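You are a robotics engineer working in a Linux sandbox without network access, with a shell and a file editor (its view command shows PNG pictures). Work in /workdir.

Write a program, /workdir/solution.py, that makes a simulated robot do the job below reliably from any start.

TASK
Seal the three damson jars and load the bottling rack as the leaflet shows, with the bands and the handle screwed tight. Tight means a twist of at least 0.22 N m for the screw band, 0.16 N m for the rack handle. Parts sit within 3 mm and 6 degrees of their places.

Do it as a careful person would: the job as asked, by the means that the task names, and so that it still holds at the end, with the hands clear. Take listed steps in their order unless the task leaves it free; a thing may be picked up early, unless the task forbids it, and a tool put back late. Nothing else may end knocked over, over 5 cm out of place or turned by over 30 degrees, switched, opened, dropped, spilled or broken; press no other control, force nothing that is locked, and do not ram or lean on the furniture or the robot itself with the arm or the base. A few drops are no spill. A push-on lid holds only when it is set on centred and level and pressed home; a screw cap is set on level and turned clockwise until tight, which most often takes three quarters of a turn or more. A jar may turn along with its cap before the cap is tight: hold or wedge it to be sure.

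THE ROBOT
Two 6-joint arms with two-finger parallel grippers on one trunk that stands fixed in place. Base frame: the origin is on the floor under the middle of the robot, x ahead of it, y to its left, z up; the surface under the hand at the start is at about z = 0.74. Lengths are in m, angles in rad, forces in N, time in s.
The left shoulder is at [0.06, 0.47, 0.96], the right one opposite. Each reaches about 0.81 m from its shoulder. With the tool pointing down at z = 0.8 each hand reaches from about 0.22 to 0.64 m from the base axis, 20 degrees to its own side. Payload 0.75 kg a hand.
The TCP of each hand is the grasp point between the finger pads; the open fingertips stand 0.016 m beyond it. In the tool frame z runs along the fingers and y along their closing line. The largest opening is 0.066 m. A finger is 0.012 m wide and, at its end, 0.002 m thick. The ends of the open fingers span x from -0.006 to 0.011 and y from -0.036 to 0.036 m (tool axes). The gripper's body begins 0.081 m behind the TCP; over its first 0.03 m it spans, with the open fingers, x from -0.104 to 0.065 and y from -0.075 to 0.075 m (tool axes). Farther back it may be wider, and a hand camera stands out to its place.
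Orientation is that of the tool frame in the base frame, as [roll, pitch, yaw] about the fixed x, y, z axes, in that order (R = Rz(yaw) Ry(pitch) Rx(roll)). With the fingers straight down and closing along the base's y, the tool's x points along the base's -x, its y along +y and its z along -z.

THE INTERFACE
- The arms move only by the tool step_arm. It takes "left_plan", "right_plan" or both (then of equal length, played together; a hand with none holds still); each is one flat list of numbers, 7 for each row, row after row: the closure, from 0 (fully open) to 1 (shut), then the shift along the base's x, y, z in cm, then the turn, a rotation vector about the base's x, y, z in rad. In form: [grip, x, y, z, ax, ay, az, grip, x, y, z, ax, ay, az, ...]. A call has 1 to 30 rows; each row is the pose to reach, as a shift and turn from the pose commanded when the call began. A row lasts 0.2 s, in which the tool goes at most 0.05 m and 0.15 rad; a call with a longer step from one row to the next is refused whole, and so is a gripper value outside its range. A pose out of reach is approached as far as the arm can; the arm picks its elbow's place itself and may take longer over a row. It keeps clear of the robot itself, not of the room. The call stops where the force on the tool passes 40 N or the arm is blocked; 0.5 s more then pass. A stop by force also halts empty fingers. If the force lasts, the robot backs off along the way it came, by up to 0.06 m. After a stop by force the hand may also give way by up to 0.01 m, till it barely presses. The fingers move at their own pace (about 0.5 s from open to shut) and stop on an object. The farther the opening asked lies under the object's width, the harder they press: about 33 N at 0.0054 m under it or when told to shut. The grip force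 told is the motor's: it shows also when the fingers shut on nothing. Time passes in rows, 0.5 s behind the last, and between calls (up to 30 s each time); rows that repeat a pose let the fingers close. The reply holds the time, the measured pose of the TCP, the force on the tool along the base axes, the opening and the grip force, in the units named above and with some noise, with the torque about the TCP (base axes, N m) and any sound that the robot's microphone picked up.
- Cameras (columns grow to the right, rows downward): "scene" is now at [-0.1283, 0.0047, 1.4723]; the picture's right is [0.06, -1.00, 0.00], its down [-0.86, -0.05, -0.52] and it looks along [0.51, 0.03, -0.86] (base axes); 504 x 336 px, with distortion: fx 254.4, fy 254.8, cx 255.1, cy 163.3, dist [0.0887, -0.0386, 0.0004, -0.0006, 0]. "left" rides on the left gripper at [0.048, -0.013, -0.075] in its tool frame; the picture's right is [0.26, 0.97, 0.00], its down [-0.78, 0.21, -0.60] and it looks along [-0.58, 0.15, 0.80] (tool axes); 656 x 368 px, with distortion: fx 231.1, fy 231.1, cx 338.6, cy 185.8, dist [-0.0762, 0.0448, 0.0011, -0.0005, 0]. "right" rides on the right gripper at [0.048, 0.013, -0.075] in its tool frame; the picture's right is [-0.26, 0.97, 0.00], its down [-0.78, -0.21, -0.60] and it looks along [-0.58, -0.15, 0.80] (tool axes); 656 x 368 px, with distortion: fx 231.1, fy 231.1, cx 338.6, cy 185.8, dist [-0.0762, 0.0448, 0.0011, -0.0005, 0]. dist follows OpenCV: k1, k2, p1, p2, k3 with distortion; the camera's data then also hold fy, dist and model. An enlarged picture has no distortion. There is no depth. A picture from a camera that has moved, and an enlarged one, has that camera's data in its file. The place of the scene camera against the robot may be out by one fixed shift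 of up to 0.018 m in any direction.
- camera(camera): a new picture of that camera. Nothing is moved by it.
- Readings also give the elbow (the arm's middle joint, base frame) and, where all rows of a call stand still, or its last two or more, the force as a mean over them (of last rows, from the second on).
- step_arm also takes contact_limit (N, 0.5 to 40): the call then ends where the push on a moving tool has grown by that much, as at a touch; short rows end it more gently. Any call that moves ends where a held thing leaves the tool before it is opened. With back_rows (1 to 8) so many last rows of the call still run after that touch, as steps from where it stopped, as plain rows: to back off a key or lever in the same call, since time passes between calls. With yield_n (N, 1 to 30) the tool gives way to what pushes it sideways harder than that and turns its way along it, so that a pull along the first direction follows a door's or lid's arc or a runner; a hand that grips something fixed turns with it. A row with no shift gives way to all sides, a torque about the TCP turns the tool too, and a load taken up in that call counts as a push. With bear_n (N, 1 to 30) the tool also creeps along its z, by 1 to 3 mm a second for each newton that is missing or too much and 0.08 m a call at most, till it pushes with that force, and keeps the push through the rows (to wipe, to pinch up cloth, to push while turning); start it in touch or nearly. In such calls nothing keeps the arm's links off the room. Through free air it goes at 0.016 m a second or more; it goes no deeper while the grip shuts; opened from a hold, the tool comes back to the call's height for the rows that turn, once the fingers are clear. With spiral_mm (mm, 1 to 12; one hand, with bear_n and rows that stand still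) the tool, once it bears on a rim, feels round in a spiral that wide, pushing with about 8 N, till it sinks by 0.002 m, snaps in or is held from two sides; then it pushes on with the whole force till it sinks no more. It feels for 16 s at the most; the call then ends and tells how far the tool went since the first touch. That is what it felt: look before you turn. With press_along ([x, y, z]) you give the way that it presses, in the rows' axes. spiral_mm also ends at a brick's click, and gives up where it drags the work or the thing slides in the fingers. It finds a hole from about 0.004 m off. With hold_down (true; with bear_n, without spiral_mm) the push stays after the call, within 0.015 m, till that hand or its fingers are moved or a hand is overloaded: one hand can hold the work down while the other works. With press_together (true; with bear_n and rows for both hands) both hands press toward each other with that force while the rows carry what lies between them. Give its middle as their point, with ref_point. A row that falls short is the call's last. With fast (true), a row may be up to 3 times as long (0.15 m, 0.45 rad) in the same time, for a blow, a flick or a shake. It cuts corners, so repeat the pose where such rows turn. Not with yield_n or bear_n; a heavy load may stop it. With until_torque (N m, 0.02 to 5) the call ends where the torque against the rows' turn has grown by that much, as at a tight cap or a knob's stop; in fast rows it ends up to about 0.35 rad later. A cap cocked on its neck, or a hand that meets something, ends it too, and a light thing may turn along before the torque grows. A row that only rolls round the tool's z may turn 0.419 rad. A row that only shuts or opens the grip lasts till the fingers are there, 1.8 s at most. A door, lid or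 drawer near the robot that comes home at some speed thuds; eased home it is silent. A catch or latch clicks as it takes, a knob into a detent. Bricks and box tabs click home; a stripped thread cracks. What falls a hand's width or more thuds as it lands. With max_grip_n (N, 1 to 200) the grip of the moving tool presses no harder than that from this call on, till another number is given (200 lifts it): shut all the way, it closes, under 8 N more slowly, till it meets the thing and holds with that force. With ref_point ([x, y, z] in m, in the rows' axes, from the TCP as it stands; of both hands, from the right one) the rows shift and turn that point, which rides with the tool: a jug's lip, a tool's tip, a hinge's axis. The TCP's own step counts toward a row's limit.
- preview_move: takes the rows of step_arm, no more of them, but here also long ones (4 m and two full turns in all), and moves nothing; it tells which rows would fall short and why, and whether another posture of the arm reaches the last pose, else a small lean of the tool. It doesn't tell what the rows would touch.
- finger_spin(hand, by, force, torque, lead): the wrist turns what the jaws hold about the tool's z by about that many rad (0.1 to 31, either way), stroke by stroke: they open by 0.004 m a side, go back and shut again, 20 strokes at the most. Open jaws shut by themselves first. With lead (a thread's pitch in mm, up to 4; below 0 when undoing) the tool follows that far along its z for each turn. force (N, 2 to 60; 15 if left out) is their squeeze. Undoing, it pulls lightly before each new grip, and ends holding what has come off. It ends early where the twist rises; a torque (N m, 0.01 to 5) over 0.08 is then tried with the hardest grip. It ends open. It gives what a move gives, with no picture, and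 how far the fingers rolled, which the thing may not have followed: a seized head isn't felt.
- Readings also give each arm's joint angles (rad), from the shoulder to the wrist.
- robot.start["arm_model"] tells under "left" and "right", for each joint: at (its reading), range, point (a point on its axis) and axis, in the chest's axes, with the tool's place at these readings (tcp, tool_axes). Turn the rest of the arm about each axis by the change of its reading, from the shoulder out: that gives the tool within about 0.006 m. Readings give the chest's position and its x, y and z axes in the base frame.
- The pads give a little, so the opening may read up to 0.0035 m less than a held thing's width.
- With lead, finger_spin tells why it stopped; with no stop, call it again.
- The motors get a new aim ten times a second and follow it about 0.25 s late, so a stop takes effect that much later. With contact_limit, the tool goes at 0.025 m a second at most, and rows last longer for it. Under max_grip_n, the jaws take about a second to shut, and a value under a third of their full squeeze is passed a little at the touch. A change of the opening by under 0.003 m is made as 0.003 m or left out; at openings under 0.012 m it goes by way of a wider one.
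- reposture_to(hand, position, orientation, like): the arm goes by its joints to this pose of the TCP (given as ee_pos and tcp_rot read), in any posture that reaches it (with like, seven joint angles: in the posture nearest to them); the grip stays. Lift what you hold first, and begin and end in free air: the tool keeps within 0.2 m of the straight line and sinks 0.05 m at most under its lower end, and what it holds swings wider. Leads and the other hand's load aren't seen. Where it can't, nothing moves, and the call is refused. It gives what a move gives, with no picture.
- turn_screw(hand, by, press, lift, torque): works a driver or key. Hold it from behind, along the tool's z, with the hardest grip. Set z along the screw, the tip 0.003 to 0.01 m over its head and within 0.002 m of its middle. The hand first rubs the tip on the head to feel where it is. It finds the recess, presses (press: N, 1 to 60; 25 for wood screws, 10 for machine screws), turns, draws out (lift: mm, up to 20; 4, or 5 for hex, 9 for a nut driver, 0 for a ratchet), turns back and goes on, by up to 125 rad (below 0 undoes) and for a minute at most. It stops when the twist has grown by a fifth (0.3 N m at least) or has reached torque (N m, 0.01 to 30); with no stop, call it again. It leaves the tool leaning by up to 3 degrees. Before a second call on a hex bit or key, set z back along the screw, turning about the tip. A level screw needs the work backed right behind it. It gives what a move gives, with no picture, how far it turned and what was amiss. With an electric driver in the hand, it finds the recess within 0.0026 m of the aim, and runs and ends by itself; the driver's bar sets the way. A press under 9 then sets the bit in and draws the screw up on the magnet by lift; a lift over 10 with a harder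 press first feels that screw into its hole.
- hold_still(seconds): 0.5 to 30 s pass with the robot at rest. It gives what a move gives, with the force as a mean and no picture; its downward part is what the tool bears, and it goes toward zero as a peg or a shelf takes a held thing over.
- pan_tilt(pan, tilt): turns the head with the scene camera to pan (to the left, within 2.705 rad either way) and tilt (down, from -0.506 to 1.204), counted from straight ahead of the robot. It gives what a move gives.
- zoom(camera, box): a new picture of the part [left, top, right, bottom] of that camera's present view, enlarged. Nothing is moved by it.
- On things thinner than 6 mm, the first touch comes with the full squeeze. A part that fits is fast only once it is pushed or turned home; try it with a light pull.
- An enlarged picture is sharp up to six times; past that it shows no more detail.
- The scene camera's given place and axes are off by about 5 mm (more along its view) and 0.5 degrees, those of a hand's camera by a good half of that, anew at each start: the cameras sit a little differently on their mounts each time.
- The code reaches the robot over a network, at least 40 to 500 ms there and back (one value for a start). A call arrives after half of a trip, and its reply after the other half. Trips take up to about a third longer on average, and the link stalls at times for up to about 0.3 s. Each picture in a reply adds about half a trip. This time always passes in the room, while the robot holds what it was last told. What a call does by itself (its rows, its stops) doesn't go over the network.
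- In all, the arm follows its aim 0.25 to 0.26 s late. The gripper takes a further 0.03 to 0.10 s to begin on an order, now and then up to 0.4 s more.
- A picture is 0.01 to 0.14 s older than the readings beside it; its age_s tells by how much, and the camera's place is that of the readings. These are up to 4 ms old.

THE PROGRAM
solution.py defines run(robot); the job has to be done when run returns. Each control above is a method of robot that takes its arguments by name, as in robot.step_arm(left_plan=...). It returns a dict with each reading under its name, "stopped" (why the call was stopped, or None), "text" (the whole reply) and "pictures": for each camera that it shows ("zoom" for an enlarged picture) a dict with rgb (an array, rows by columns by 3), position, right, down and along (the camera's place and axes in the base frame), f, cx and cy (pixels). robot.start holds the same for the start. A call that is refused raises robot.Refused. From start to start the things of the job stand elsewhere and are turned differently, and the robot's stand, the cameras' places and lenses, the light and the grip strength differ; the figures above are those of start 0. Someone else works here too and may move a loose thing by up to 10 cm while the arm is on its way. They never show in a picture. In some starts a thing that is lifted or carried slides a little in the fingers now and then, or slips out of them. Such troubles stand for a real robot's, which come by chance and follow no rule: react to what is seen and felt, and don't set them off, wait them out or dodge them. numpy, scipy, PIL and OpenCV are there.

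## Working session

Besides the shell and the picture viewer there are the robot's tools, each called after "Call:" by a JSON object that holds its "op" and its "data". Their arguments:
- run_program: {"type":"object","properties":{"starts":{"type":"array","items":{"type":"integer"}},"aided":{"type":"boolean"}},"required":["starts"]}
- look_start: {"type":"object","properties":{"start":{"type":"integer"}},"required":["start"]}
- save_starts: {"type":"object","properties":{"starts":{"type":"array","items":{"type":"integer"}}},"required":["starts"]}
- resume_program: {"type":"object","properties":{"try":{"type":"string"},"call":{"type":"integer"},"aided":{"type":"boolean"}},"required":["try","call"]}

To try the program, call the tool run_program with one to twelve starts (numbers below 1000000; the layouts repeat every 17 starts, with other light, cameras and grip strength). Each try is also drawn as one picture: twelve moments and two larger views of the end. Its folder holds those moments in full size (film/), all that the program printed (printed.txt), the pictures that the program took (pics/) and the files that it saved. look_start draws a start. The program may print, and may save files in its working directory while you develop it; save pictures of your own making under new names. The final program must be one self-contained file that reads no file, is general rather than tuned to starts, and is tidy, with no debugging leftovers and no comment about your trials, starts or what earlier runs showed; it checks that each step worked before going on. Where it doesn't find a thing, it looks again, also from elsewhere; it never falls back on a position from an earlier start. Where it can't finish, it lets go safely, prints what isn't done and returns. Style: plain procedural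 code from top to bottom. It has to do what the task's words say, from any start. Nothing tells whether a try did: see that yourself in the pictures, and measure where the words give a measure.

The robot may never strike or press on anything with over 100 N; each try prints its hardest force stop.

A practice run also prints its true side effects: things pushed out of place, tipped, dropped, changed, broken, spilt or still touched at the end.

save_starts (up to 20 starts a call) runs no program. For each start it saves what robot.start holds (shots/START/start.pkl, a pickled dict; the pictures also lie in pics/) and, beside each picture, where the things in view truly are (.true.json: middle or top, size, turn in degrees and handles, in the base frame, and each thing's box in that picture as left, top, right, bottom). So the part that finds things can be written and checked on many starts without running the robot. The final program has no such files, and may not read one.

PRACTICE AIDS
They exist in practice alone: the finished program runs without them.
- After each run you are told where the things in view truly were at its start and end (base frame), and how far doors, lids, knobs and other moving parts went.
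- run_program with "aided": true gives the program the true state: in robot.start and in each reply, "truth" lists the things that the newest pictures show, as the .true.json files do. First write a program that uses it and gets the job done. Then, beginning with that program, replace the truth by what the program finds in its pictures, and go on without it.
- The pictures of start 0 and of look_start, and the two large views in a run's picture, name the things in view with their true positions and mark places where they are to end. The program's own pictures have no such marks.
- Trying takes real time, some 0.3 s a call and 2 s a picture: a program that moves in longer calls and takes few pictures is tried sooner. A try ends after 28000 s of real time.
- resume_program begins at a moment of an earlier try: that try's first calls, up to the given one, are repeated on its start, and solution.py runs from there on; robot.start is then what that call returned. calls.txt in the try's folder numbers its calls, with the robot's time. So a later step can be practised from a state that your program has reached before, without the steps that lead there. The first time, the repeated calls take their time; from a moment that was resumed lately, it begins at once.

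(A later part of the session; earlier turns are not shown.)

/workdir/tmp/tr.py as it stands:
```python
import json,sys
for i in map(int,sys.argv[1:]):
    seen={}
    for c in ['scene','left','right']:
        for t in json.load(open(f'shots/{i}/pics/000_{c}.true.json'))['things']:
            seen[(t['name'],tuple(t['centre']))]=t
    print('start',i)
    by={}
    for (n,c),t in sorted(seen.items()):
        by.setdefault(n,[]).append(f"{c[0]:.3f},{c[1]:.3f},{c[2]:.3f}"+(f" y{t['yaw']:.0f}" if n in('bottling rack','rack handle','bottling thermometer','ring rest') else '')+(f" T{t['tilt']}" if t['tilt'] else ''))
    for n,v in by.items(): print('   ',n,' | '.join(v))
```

View /workdir/tmp/a.png

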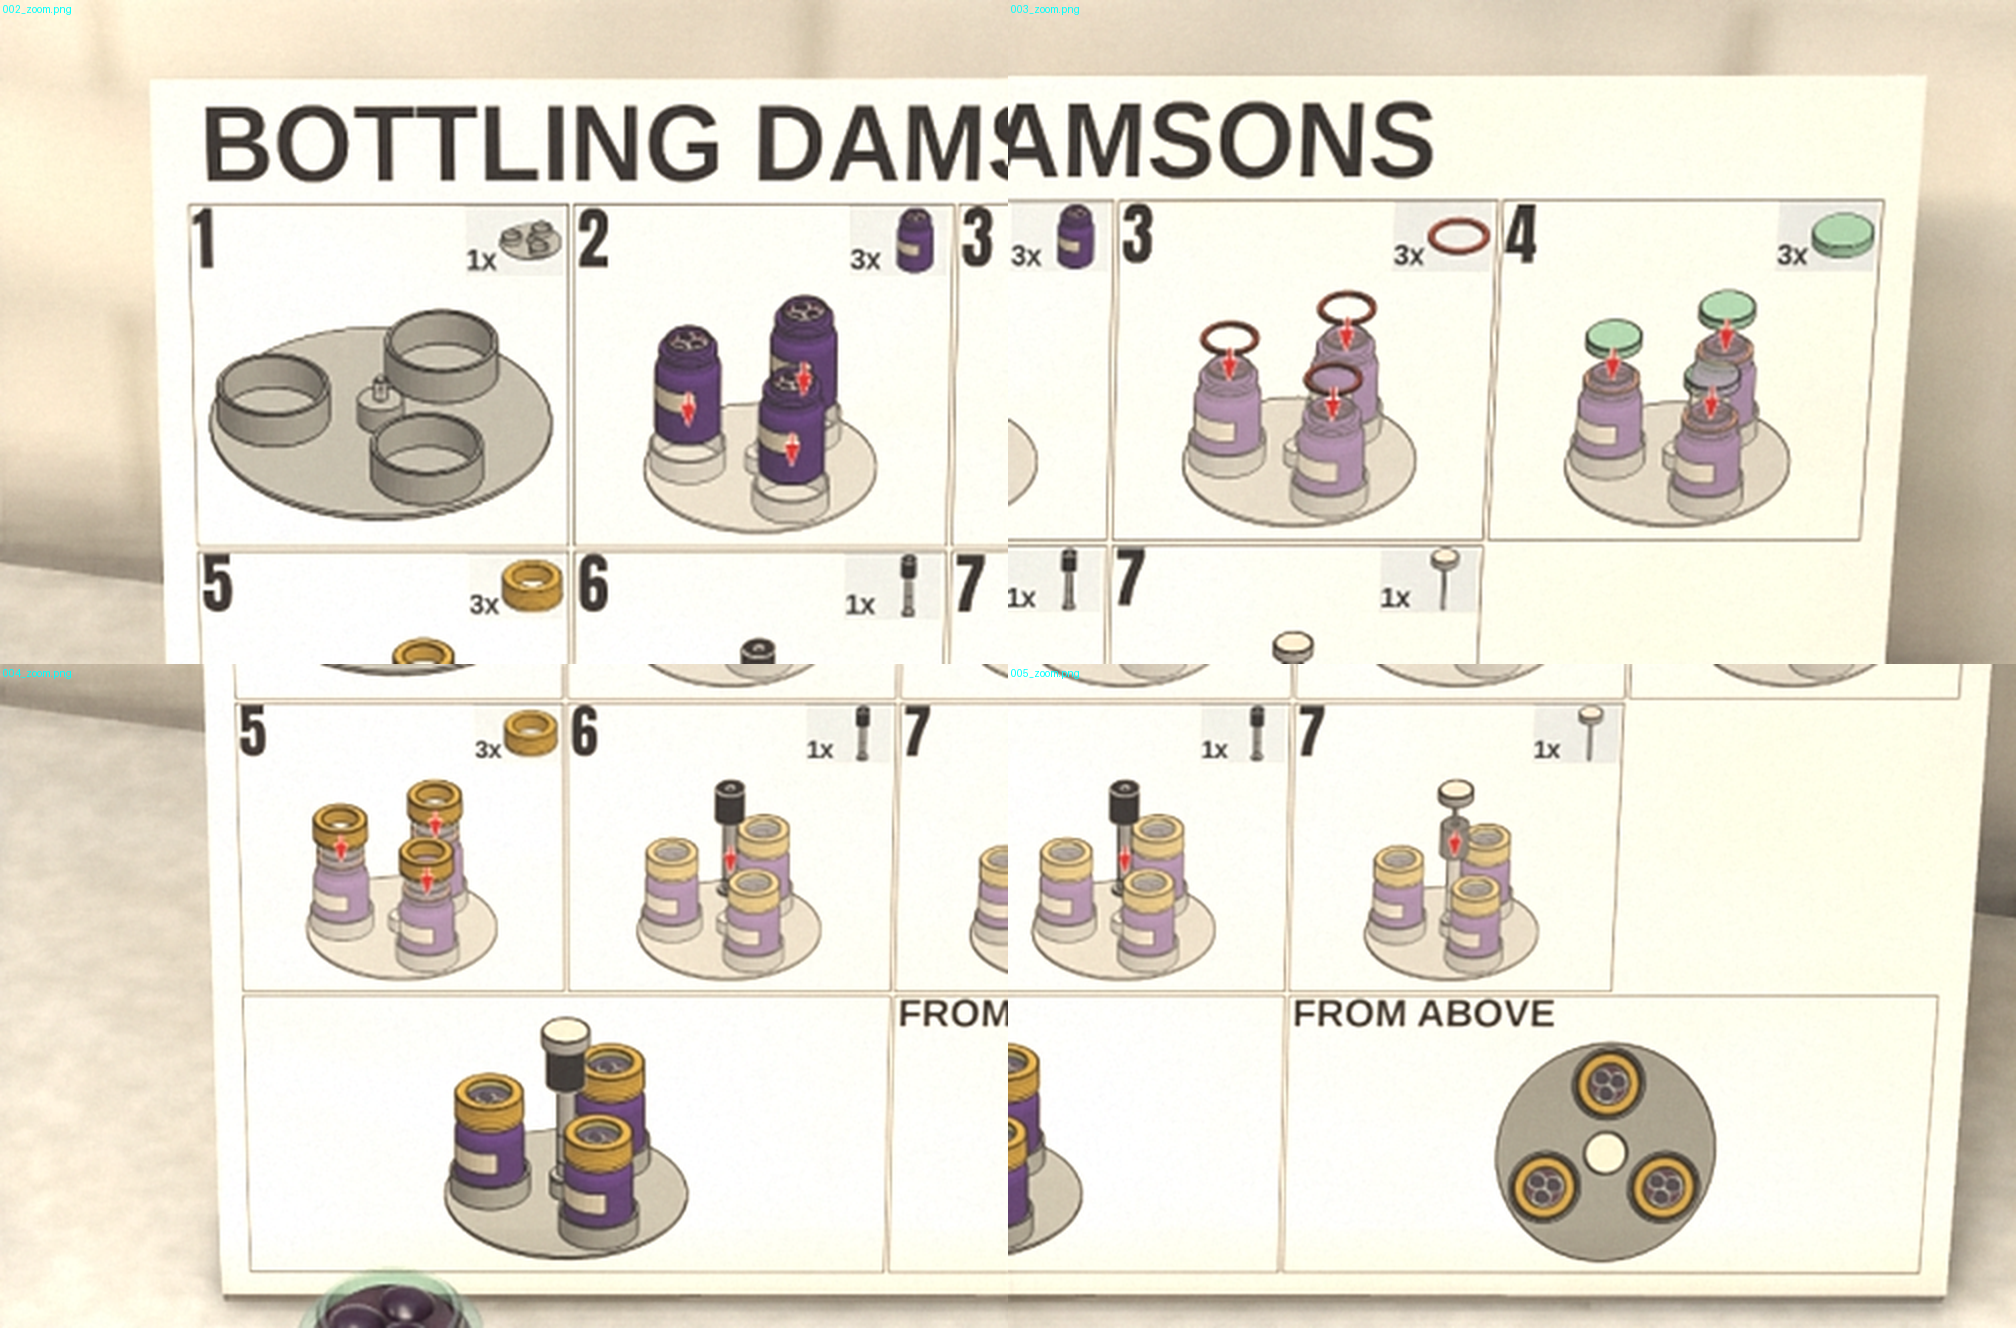

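View /workdir/tmp/b.png

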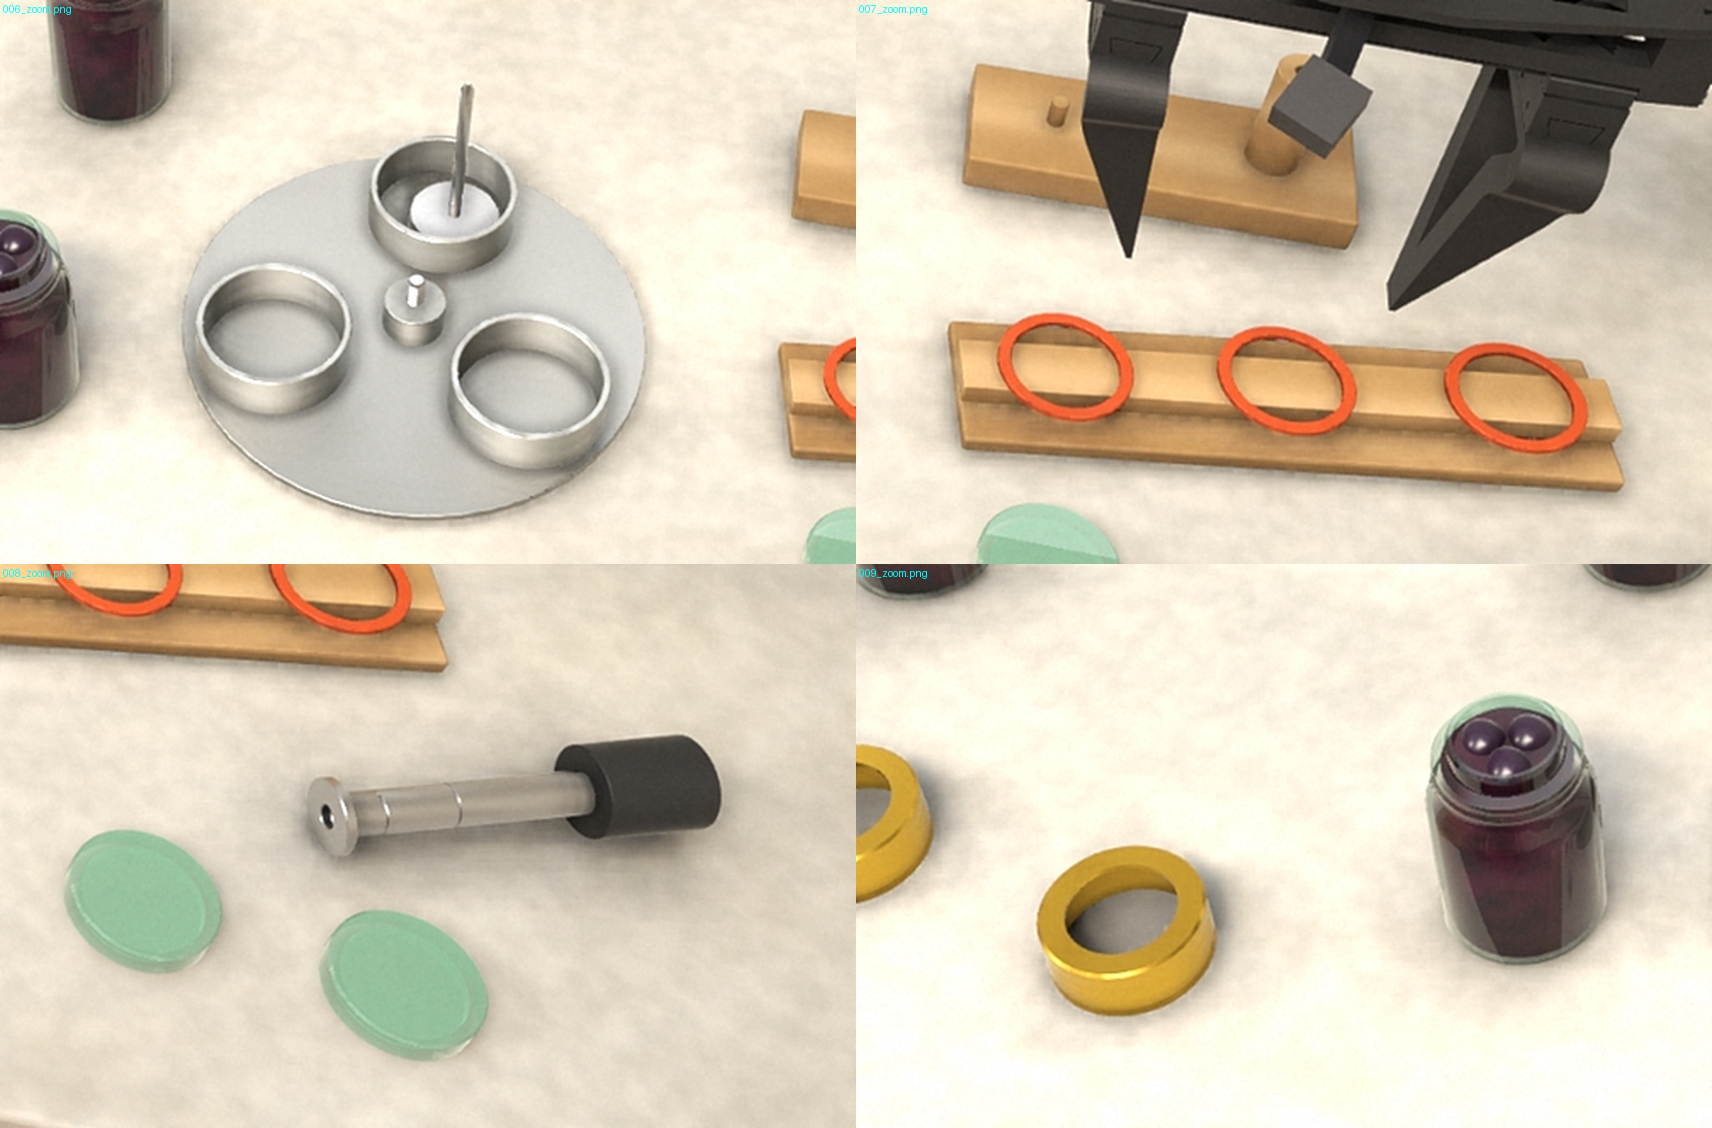

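View /workdir/runs/003_start3/film.png

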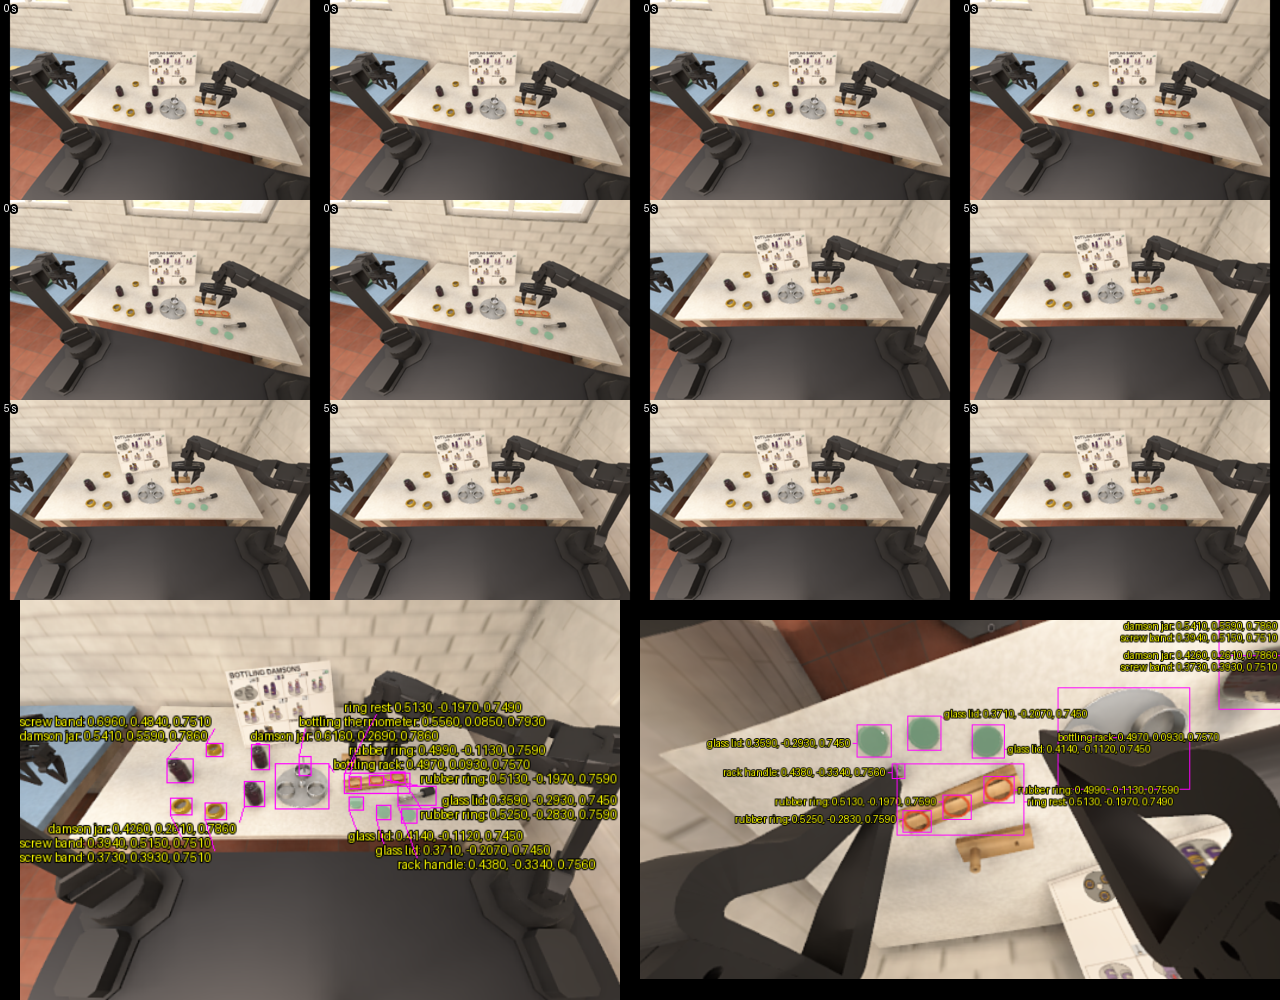

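Call:
{"op": "save_starts", "data": {"starts": [17,18,19,20,21,22,23,24,25,26,27,28,29,30,31,32,33,1700,170003,850005]}}

```text
shots/17: start.pkl, pics/000_scene.true.json, pics/000_right.true.json, pics/000_left.true.json
shots/18: start.pkl, pics/000_scene.true.json, pics/000_right.true.json, pics/000_left.true.json
shots/19: start.pkl, pics/000_scene.true.json, pics/000_right.true.json, pics/000_left.true.json
shots/20: start.pkl, pics/000_scene.true.json, pics/000_right.true.json, pics/000_left.true.json
shots/21: start.pkl, pics/000_scene.true.json, pics/000_right.true.json, pics/000_left.true.json
shots/22: start.pkl, pics/000_scene.true.json, pics/000_right.true.json, pics/000_left.true.json
shots/23: start.pkl, pics/000_scene.true.json, pics/000_right.true.json, pics/000_left.true.json
shots/24: start.pkl, pics/000_scene.true.json, pics/000_right.true.json, pics/000_left.true.json
shots/25: start.pkl, pics/000_scene.true.json, pics/000_right.true.json, pics/000_left.true.json
shots/26: start.pkl, pics/000_scene.true.json, pics/000_right.true.json, pics/000_left.true.json
shots/27: start.pkl, pics/000_scene.true.json, pics/000_right.true.json, pics/000_left.true.json
shots/28: start.pkl, pics/000_scene.true.json, pics/000_right.true.json, pics/000_left.true.json
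shots/29: start.pkl, pics/000_scene.true.json, pics/000_right.true.json, pics/000_left.true.json
shots/30: start.pkl, pics/000_scene.true.json, pics/000_right.true.json, pics/000_left.true.json
shots/31: start.pkl, pics/000_scene.true.json, pics/000_right.true.json, pics/000_left.true.json
shots/32: start.pkl, pics/000_scene.true.json, pics/000_right.true.json, pics/000_left.true.json
shots/33: start.pkl, pics/000_scene.true.json, pics/000_right.true.json, pics/000_left.true.json
shots/1700: start.pkl, pics/000_scene.true.json, pics/000_right.true.json, pics/000_left.true.json
shots/170003: start.pkl, pics/000_scene.true.json, pics/000_right.true.json, pics/000_left.true.json
shots/850005: start.pkl, pics/000_scene.true.json, pics/000_right.true.json, pics/000_left.true.json
```

```bash
cd /workdir; python3 tmp/tr.py 17 1700 20 170003 22 850005 | grep -v -e band -e jar; python3 - <<'E'
import pickle,numpy as np
for i in list(range(34)):
    d=pickle.load(open(f'/workdir/shots/{i}/start.pkl','rb'))
    s=d['pictures']['scene'];l=d['pictures']['left'];r=d['pictures']['right']
    print(i,d['head pan, tilt'],s['position'],s['f'],s['rgb'].shape,l['f'],l['cx'],l['cy'],l['rgb'].shape,r['f'],d['left_ee_pos'],d['right_ee_pos'],d['chest position'], int(s['rgb'].mean()))
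E
```

```text
start 17
    bottling rack 0.381,0.033,0.757 y-87
    bottling thermometer 0.285,-0.191,0.757 y74 T71
    glass lid 0.308,-0.326,0.745 | 0.327,-0.197,0.745 | 0.637,-0.360,0.745
    rack handle 0.362,-0.271,0.756 y177 T88
    ring rest 0.443,-0.304,0.749 y-88
    rubber ring 0.440,-0.219,0.759 | 0.444,-0.304,0.759 | 0.446,-0.389,0.759
start 1700
    bottling rack 0.381,0.033,0.757 y-87
    bottling thermometer 0.285,-0.191,0.757 y74 T71
    glass lid 0.308,-0.326,0.745 | 0.327,-0.197,0.745 | 0.637,-0.360,0.745
    rack handle 0.362,-0.271,0.756 y177 T88
    ring rest 0.443,-0.304,0.749 y-88
    rubber ring 0.440,-0.219,0.759 | 0.444,-0.304,0.759 | 0.446,-0.389,0.759
start 20
    bottling rack 0.497,0.093,0.757 y-91
    bottling thermometer 0.556,0.085,0.793 y-138 T180
    glass lid 0.359,-0.293,0.745 | 0.371,-0.207,0.745 | 0.414,-0.112,0.745
    rack handle 0.438,-0.334,0.756 y19 T88
    ring rest 0.513,-0.197,0.749 y-81
    rubber ring 0.499,-0.113,0.759 | 0.513,-0.197,0.759 | 0.525,-0.283,0.759
start 170003
    bottling rack 0.497,0.093,0.757 y-91
    bottling thermometer 0.556,0.085,0.793 y-138 T180
    glass lid 0.359,-0.293,0.745 | 0.372,-0.206,0.745 | 0.414,-0.112,0.745
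    rack handle 0.438,-0.334,0.756 y19 T88
    ring rest 0.513,-0.197,0.749 y-81
    rubber ring 0.499,-0.113,0.759 | 0.513,-0.197,0.759 | 0.525,-0.283,0.759
start 22
    bottling rack 0.380,0.111,0.757 y3
    bottling thermometer 0.537,-0.176,0.752 y-16 T78
    glass lid 0.306,-0.091,0.745 | 0.338,-0.340,0.745 | 0.581,0.180,0.745
    rack handle 0.542,-0.060,0.756 y-85 T88
    ring rest 0.462,-0.245,0.749 y-82
    rubber ring 0.451,-0.161,0.759 | 0.474,-0.329,0.759 | 0.526,-0.231,0.763 T120
start 850005
    bottling rack 0.380,0.111,0.757 y3
    bottling thermometer 0.537,-0.176,0.752 y-16 T78
    glass lid 0.306,-0.091,0.745 | 0.338,-0.340,0.745 | 0.581,0.180,0.745
    rack handle 0.542,-0.060,0.756 y-85 T88
    ring rest 0.462,-0.245,0.749 y-82
    rubber ring 0.451,-0.161,0.759 | 0.474,-0.329,0.759 | 0.526,-0.232,0.763 T120
0 [0.061, 1.03] [-0.1283  0.0047  1.4723] 254.4 (336, 504, 3) 231.1 338.6 185.8 (368, 656, 3) 231.1 [0.2792, 0.0791, 1.0521] [0.3827, -0.2854, 1.0573] [0.0, -0.0001, 0.96] 117
1 [-0.105, 0.894] [-0.1182 -0.0094  1.4837] 237.5 (336, 504, 3) 231.1 338.6 185.8 (368, 656, 3) 231.1 [0.2896, -0.0123, 0.9728] [0.3758, -0.307, 0.9824] [-0.0001, 0.0, 0.9598] 99
2 [0.059, 0.757] [-0.1089  0.0059  1.4965] 214.6 (336, 504, 3) 231.1 338.6 185.8 (368, 656, 3) 231.1 [0.2847, 0.0579, 1.0707] [0.3736, -0.1873, 1.0058] [-0.0001, 0.0, 0.96] 109
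3 [0.241, 0.791] [-0.1135  0.0229  1.4934] 207.0 (336, 504, 3) 231.1 338.6 185.8 (368, 656, 3) 231.1 [0.3201, 0.7212, 0.9772] [0.3363, -0.1103, 1.0274] [-0.0001, -0.0001, 0.96] 167
4 [0.368, 1.033] [-0.1336  0.0282  1.4719] 214.7 (336, 504, 3) 231.1 338.6 185.8 (368, 656, 3) 231.1 [0.4536, 0.2977, 1.0126] [0.333, -0.1206, 1.0448] [0.0001, 0.0, 0.9601] 117
5 [0.126, 1.056] [-0.1309  0.0097  1.4703] 218.0 (336, 504, 3) 231.1 338.6 185.8 (368, 656, 3) 231.1 [0.3689, 0.1964, 1.007] [0.2841, -0.0577, 1.0679] [-0.0001, 0.0, 0.96] 90
6 [0.211, 0.934] [-0.1225  0.0181  1.4801] 204.8 (336, 504, 3) 231.1 338.6 185.8 (368, 656, 3) 231.1 [0.3255, 0.1403, 1.0625] [0.35, -0.2292, 1.0428] [-0.0002, -0.0002, 0.9599] 104
7 [0.014, 0.785] [-1.1040e-01  1.4000e-03  1.4939e+00] 202.0 (336, 504, 3) 231.1 338.6 185.8 (368, 656, 3) 231.1 [0.3274, 0.136, 1.0332] [0.3733, -0.1878, 0.9959] [0.0001, 0.0, 0.9599] 98
8 [0.124, 1.052] [-0.1306  0.0096  1.4705] 221.3 (336, 504, 3) 231.1 338.6 185.8 (368, 656, 3) 231.1 [0.3452, 0.0784, 0.9995] [0.3935, -0.2936, 1.0179] [0.0001, 0.0001, 0.9599] 119
9 [0.113, 0.778] [-0.1107  0.011   1.4945] 208.6 (336, 504, 3) 231.1 338.6 185.8 (368, 656, 3) 231.1 [0.3428, 0.0903, 0.9954] [0.3494, -0.2305, 1.0596] [0.0001, 0.0, 0.9599] 105
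10 [0.272, 0.862] [-0.1188  0.0247  1.4865] 228.1 (336, 504, 3) 231.1 338.6 185.8 (368, 656, 3) 231.1 [0.3777, 0.1794, 0.9908] [0.3297, -0.1292, 1.0435] [-0.0, -0.0002, 0.96] 113
11 [0.211, 0.939] [-0.1228  0.018   1.4798] 249.3 (336, 504, 3) 231.1 338.6 185.8 (368, 656, 3) 231.1 [0.3254, 0.1392, 1.0634] [0.3281, -0.1332, 1.0486] [0.0001, -0.0001, 0.96] 124
12 [-0.066, 0.99] [-0.125  -0.0054  1.4755] 246.1 (336, 504, 3) 231.1 338.6 185.8 (368, 656, 3) 231.1 [0.2896, -0.0089, 1.0029] [0.3912, -0.3796, 0.9759] [-0.0, 0.0001, 0.96] 129
13 [-0.087, 0.874] [-0.1166 -0.0079  1.4855] 203.1 (336, 504, 3) 231.1 338.6 185.8 (368, 656, 3) 231.1 [0.2848, 0.0548, 1.0513] [0.4109, -0.2814, 1.041] [-0.0, 0.0002, 0.9598] 122
14 [0.117, 0.967] [-0.1237  0.0098  1.4774] 238.3 (336, 504, 3) 231.1 338.6 185.8 (368, 656, 3) 231.1 [0.2792, 0.0773, 1.0674] [0.3714, -0.192, 1.0039] [-0.0001, 0.0001, 0.96] 91
15 [0.23, 1.087] [-0.135   0.017   1.4678] 232.9 (336, 504, 3) 231.1 338.6 185.8 (368, 656, 3) 231.1 [0.3313, 0.1252, 0.9965] [0.3702, -0.1961, 1.0346] [-0.0, -0.0001, 0.96] 112
16 [0.323, 0.848] [-0.1193  0.0294  1.4879] 209.2 (336, 504, 3) 231.1 338.6 185.8 (368, 656, 3) 231.1 [0.3747, 0.1858, 1.0208] [0.3346, -0.1142, 1.0055] [-0.0, 0.0001, 0.9602] 114
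17 [0.002, 1.072] [-1.316e-01  1.000e-04  1.469e+00] 242.7 (336, 504, 3) 231.1 338.6 185.8 (368, 656, 3) 231.1 [0.2847, 0.0555, 1.0622] [0.3888, -0.3229, 1.0209] [-0.0, 0.0, 0.9601] 85
18 [-0.042, 1.028] [-0.1281 -0.0033  1.4724] 254.3 (336, 504, 3) 231.1 338.6 185.8 (368, 656, 3) 231.1 [0.3519, 0.0426, 1.016] [0.4285, -0.3818, 1.0719] [-0.0001, -0.0, 0.96] 102
19 [-0.023, 0.862] [-0.1155 -0.0021  1.4865] 242.4 (336, 504, 3) 231.1 338.6 185.8 (368, 656, 3) 231.1 [0.338, 0.1061, 1.0215] [0.3592, -0.2142, 1.0619] [-0.0001, -0.0001, 0.96] 121
20 [0.176, 0.827] [-0.1146  0.0166  1.4897] 257.0 (336, 504, 3) 231.1 338.6 185.8 (368, 656, 3) 231.1 [0.3165, 0.1589, 1.072] [0.4009, -0.1188, 0.9691] [-0.0, -0.0001, 0.96] 110
21 [0.188, 1.04] [-0.1304  0.0146  1.4715] 252.1 (336, 504, 3) 231.1 338.6 185.8 (368, 656, 3) 231.1 [0.3097, 0.1728, 1.076] [0.3335, -0.1186, 1.0312] [0.0001, -0.0001, 0.9599] 109
22 [0.33, 1.096] [-0.1378  0.0237  1.4672] 214.3 (336, 504, 3) 231.1 338.6 185.8 (368, 656, 3) 231.1 [0.3948, 0.2895, 1.0031] [0.3458, -0.0754, 1.0193] [0.0, -0.0001, 0.9601] 95
23 [0.093, 0.902] [-0.1186  0.0083  1.483 ] 229.5 (336, 504, 3) 231.1 338.6 185.8 (368, 656, 3) 231.1 [0.2821, 0.0678, 1.0674] [0.3272, -0.1349, 1.0201] [-0.0001, 0.0001, 0.9601] 112
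24 [0.094, 0.78] [-0.1105  0.0092  1.4943] 254.0 (336, 504, 3) 231.1 338.6 185.8 (368, 656, 3) 231.1 [0.3898, 0.152, 0.9752] [0.4248, -0.2843, 1.0144] [-0.0002, 0.0001, 0.9601] 130
25 [0.108, 0.922] [-0.1202  0.0095  1.4813] 235.1 (336, 504, 3) 231.1 338.6 185.8 (368, 656, 3) 231.1 [0.3496, 0.0561, 1.004] [0.408, -0.3588, 1.0196] [-0.0001, 0.0, 0.9598] 109
26 [0.045, 0.995] [-0.1253  0.0037  1.4752] 253.9 (336, 504, 3) 231.1 338.6 185.8 (368, 656, 3) 231.1 [0.3361, 0.1121, 1.0474] [0.4321, -0.3097, 1.0176] [0.0002, 0.0001, 0.9602] 103
27 [0.215, 0.873] [-0.1182  0.0195  1.4857] 247.8 (336, 504, 3) 231.1 338.6 185.8 (368, 656, 3) 231.1 [0.4056, 0.2088, 0.9897] [0.3333, -0.1196, 1.0305] [-0.0001, -0.0002, 0.96] 114
28 [0.105, 0.785] [-0.1109  0.0102  1.4938] 218.5 (336, 504, 3) 231.1 338.6 185.8 (368, 656, 3) 231.1 [0.3329, 0.1188, 1.0235] [0.3783, -0.1772, 0.9706] [-0.0002, -0.0001, 0.96] 109
29 [-0.211, 1.054] [-0.1319 -0.0161  1.4703] 240.8 (336, 504, 3) 231.1 338.6 185.8 (368, 656, 3) 231.1 [0.4041, 0.5791, 0.9519] [0.314, -0.3706, 0.9916] [-0.0001, -0.0, 0.96] 127
30 [0.038, 0.785] [-0.1105  0.0038  1.4937] 250.2 (336, 504, 3) 231.1 338.6 185.8 (368, 656, 3) 231.1 [0.2896, 0.0167, 1.0564] [0.4502, -0.3153, 0.9951] [-0.0, -0.0001, 0.96] 119
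31 [-0.044, 0.962] [-0.1228 -0.0037  1.4777] 251.6 (336, 504, 3) 231.1 338.6 185.8 (368, 656, 3) 231.1 [0.3441, 0.0826, 0.9969] [0.3175, -0.1564, 1.0508] [0.0, -0.0, 0.9601] 113
32 [0.038, 1.086] [-0.1329  0.0028  1.468 ] 202.9 (336, 504, 3) 231.1 338.6 185.8 (368, 656, 3) 231.1 [0.3189, 0.1543, 1.0293] [0.3779, -0.1791, 0.9954] [0.0, -0.0001, 0.9601] 93
33 [0.021, 0.895] [-0.1177  0.0018  1.4836] 224.3 (336, 504, 3) 231.1 338.6 185.8 (368, 656, 3) 231.1 [0.2757, 0.0905, 1.0802] [0.3174, -0.1561, 1.052] [-0.0, -0.0, 0.9601] 107
```

```bash
cd /workdir; mkdir -p dev; cat > dev/e0.py <<'E'
import numpy as np, json, pickle, time
from scipy.spatial.transform import Rotation as Rot
DOWN=np.array([[-1.,0,0],[0,1,0],[0,0,-1]])
def pose(r,h):
    return np.array(r[h+'_ee_pos']), Rot.from_euler('xyz',r[h+'_tcp_rot']).as_matrix()
def rows(p0,R0,p1,R1,g,n=None,v=0.04,w=0.12):
    d=p1-p0; rv=Rot.from_matrix(R1@R0.T).as_rotvec()
    n=n or int(max(1,np.ceil(np.linalg.norm(d)/v),np.ceil(np.linalg.norm(rv)/w)))
    out=[]
    for i in range(1,n+1):
        out+=[g,*(100*d*i/n),*(rv*i/n)]
    return [float(x) for x in out]
def proj(c,P):
    d=np.asarray(P)-c['position']; z=d@c['along']; x=d@c['right']/z; y=d@c['down']/z
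    if 'dist' in c:
        k1,k2,p1,p2,k3=c['dist']; r2=x*x+y*y; k=1+k1*r2+k2*r2*r2+k3*r2**3
        x,y=x*k+2*p1*x*y+p2*(r2+2*x*x), y*k+p1*(r2+2*y*y)+2*p2*x*y
    return np.stack([c['cx']+c['f']*x,c['cy']+c.get('fy',c['f'])*y],-1)
E
cat dev/e0.py > solution.py; cat >> solution.py <<'E'
def run(robot):
    s=robot.start
    pl,Rl=pose(s,'left'); pr,Rr=pose(s,'right')
    r=robot.step_arm(left_plan=rows(pl,Rl,np.array([0.33,0.52,1.06]),DOWN,0,16),right_plan=rows(pr,Rr,np.array([0.33,-0.52,1.06]),DOWN,0,16))
    r=robot.pan_tilt(pan=0.08,tilt=0.9)
    r=robot.camera(camera='scene'); c=r['pictures']['scene']
    truth=r['truth']
    json.dump(truth,open('truth.json','w'))
    for name in ['rack handle','bottling thermometer']:
        t=[t for t in truth if t['name']==name][0]
        u,v=proj(c,t['centre'])
        robot.zoom(camera='scene',box=[float(u-42),float(v-28),float(u+42),float(v+28)])
E
```

```text
(no output)
```

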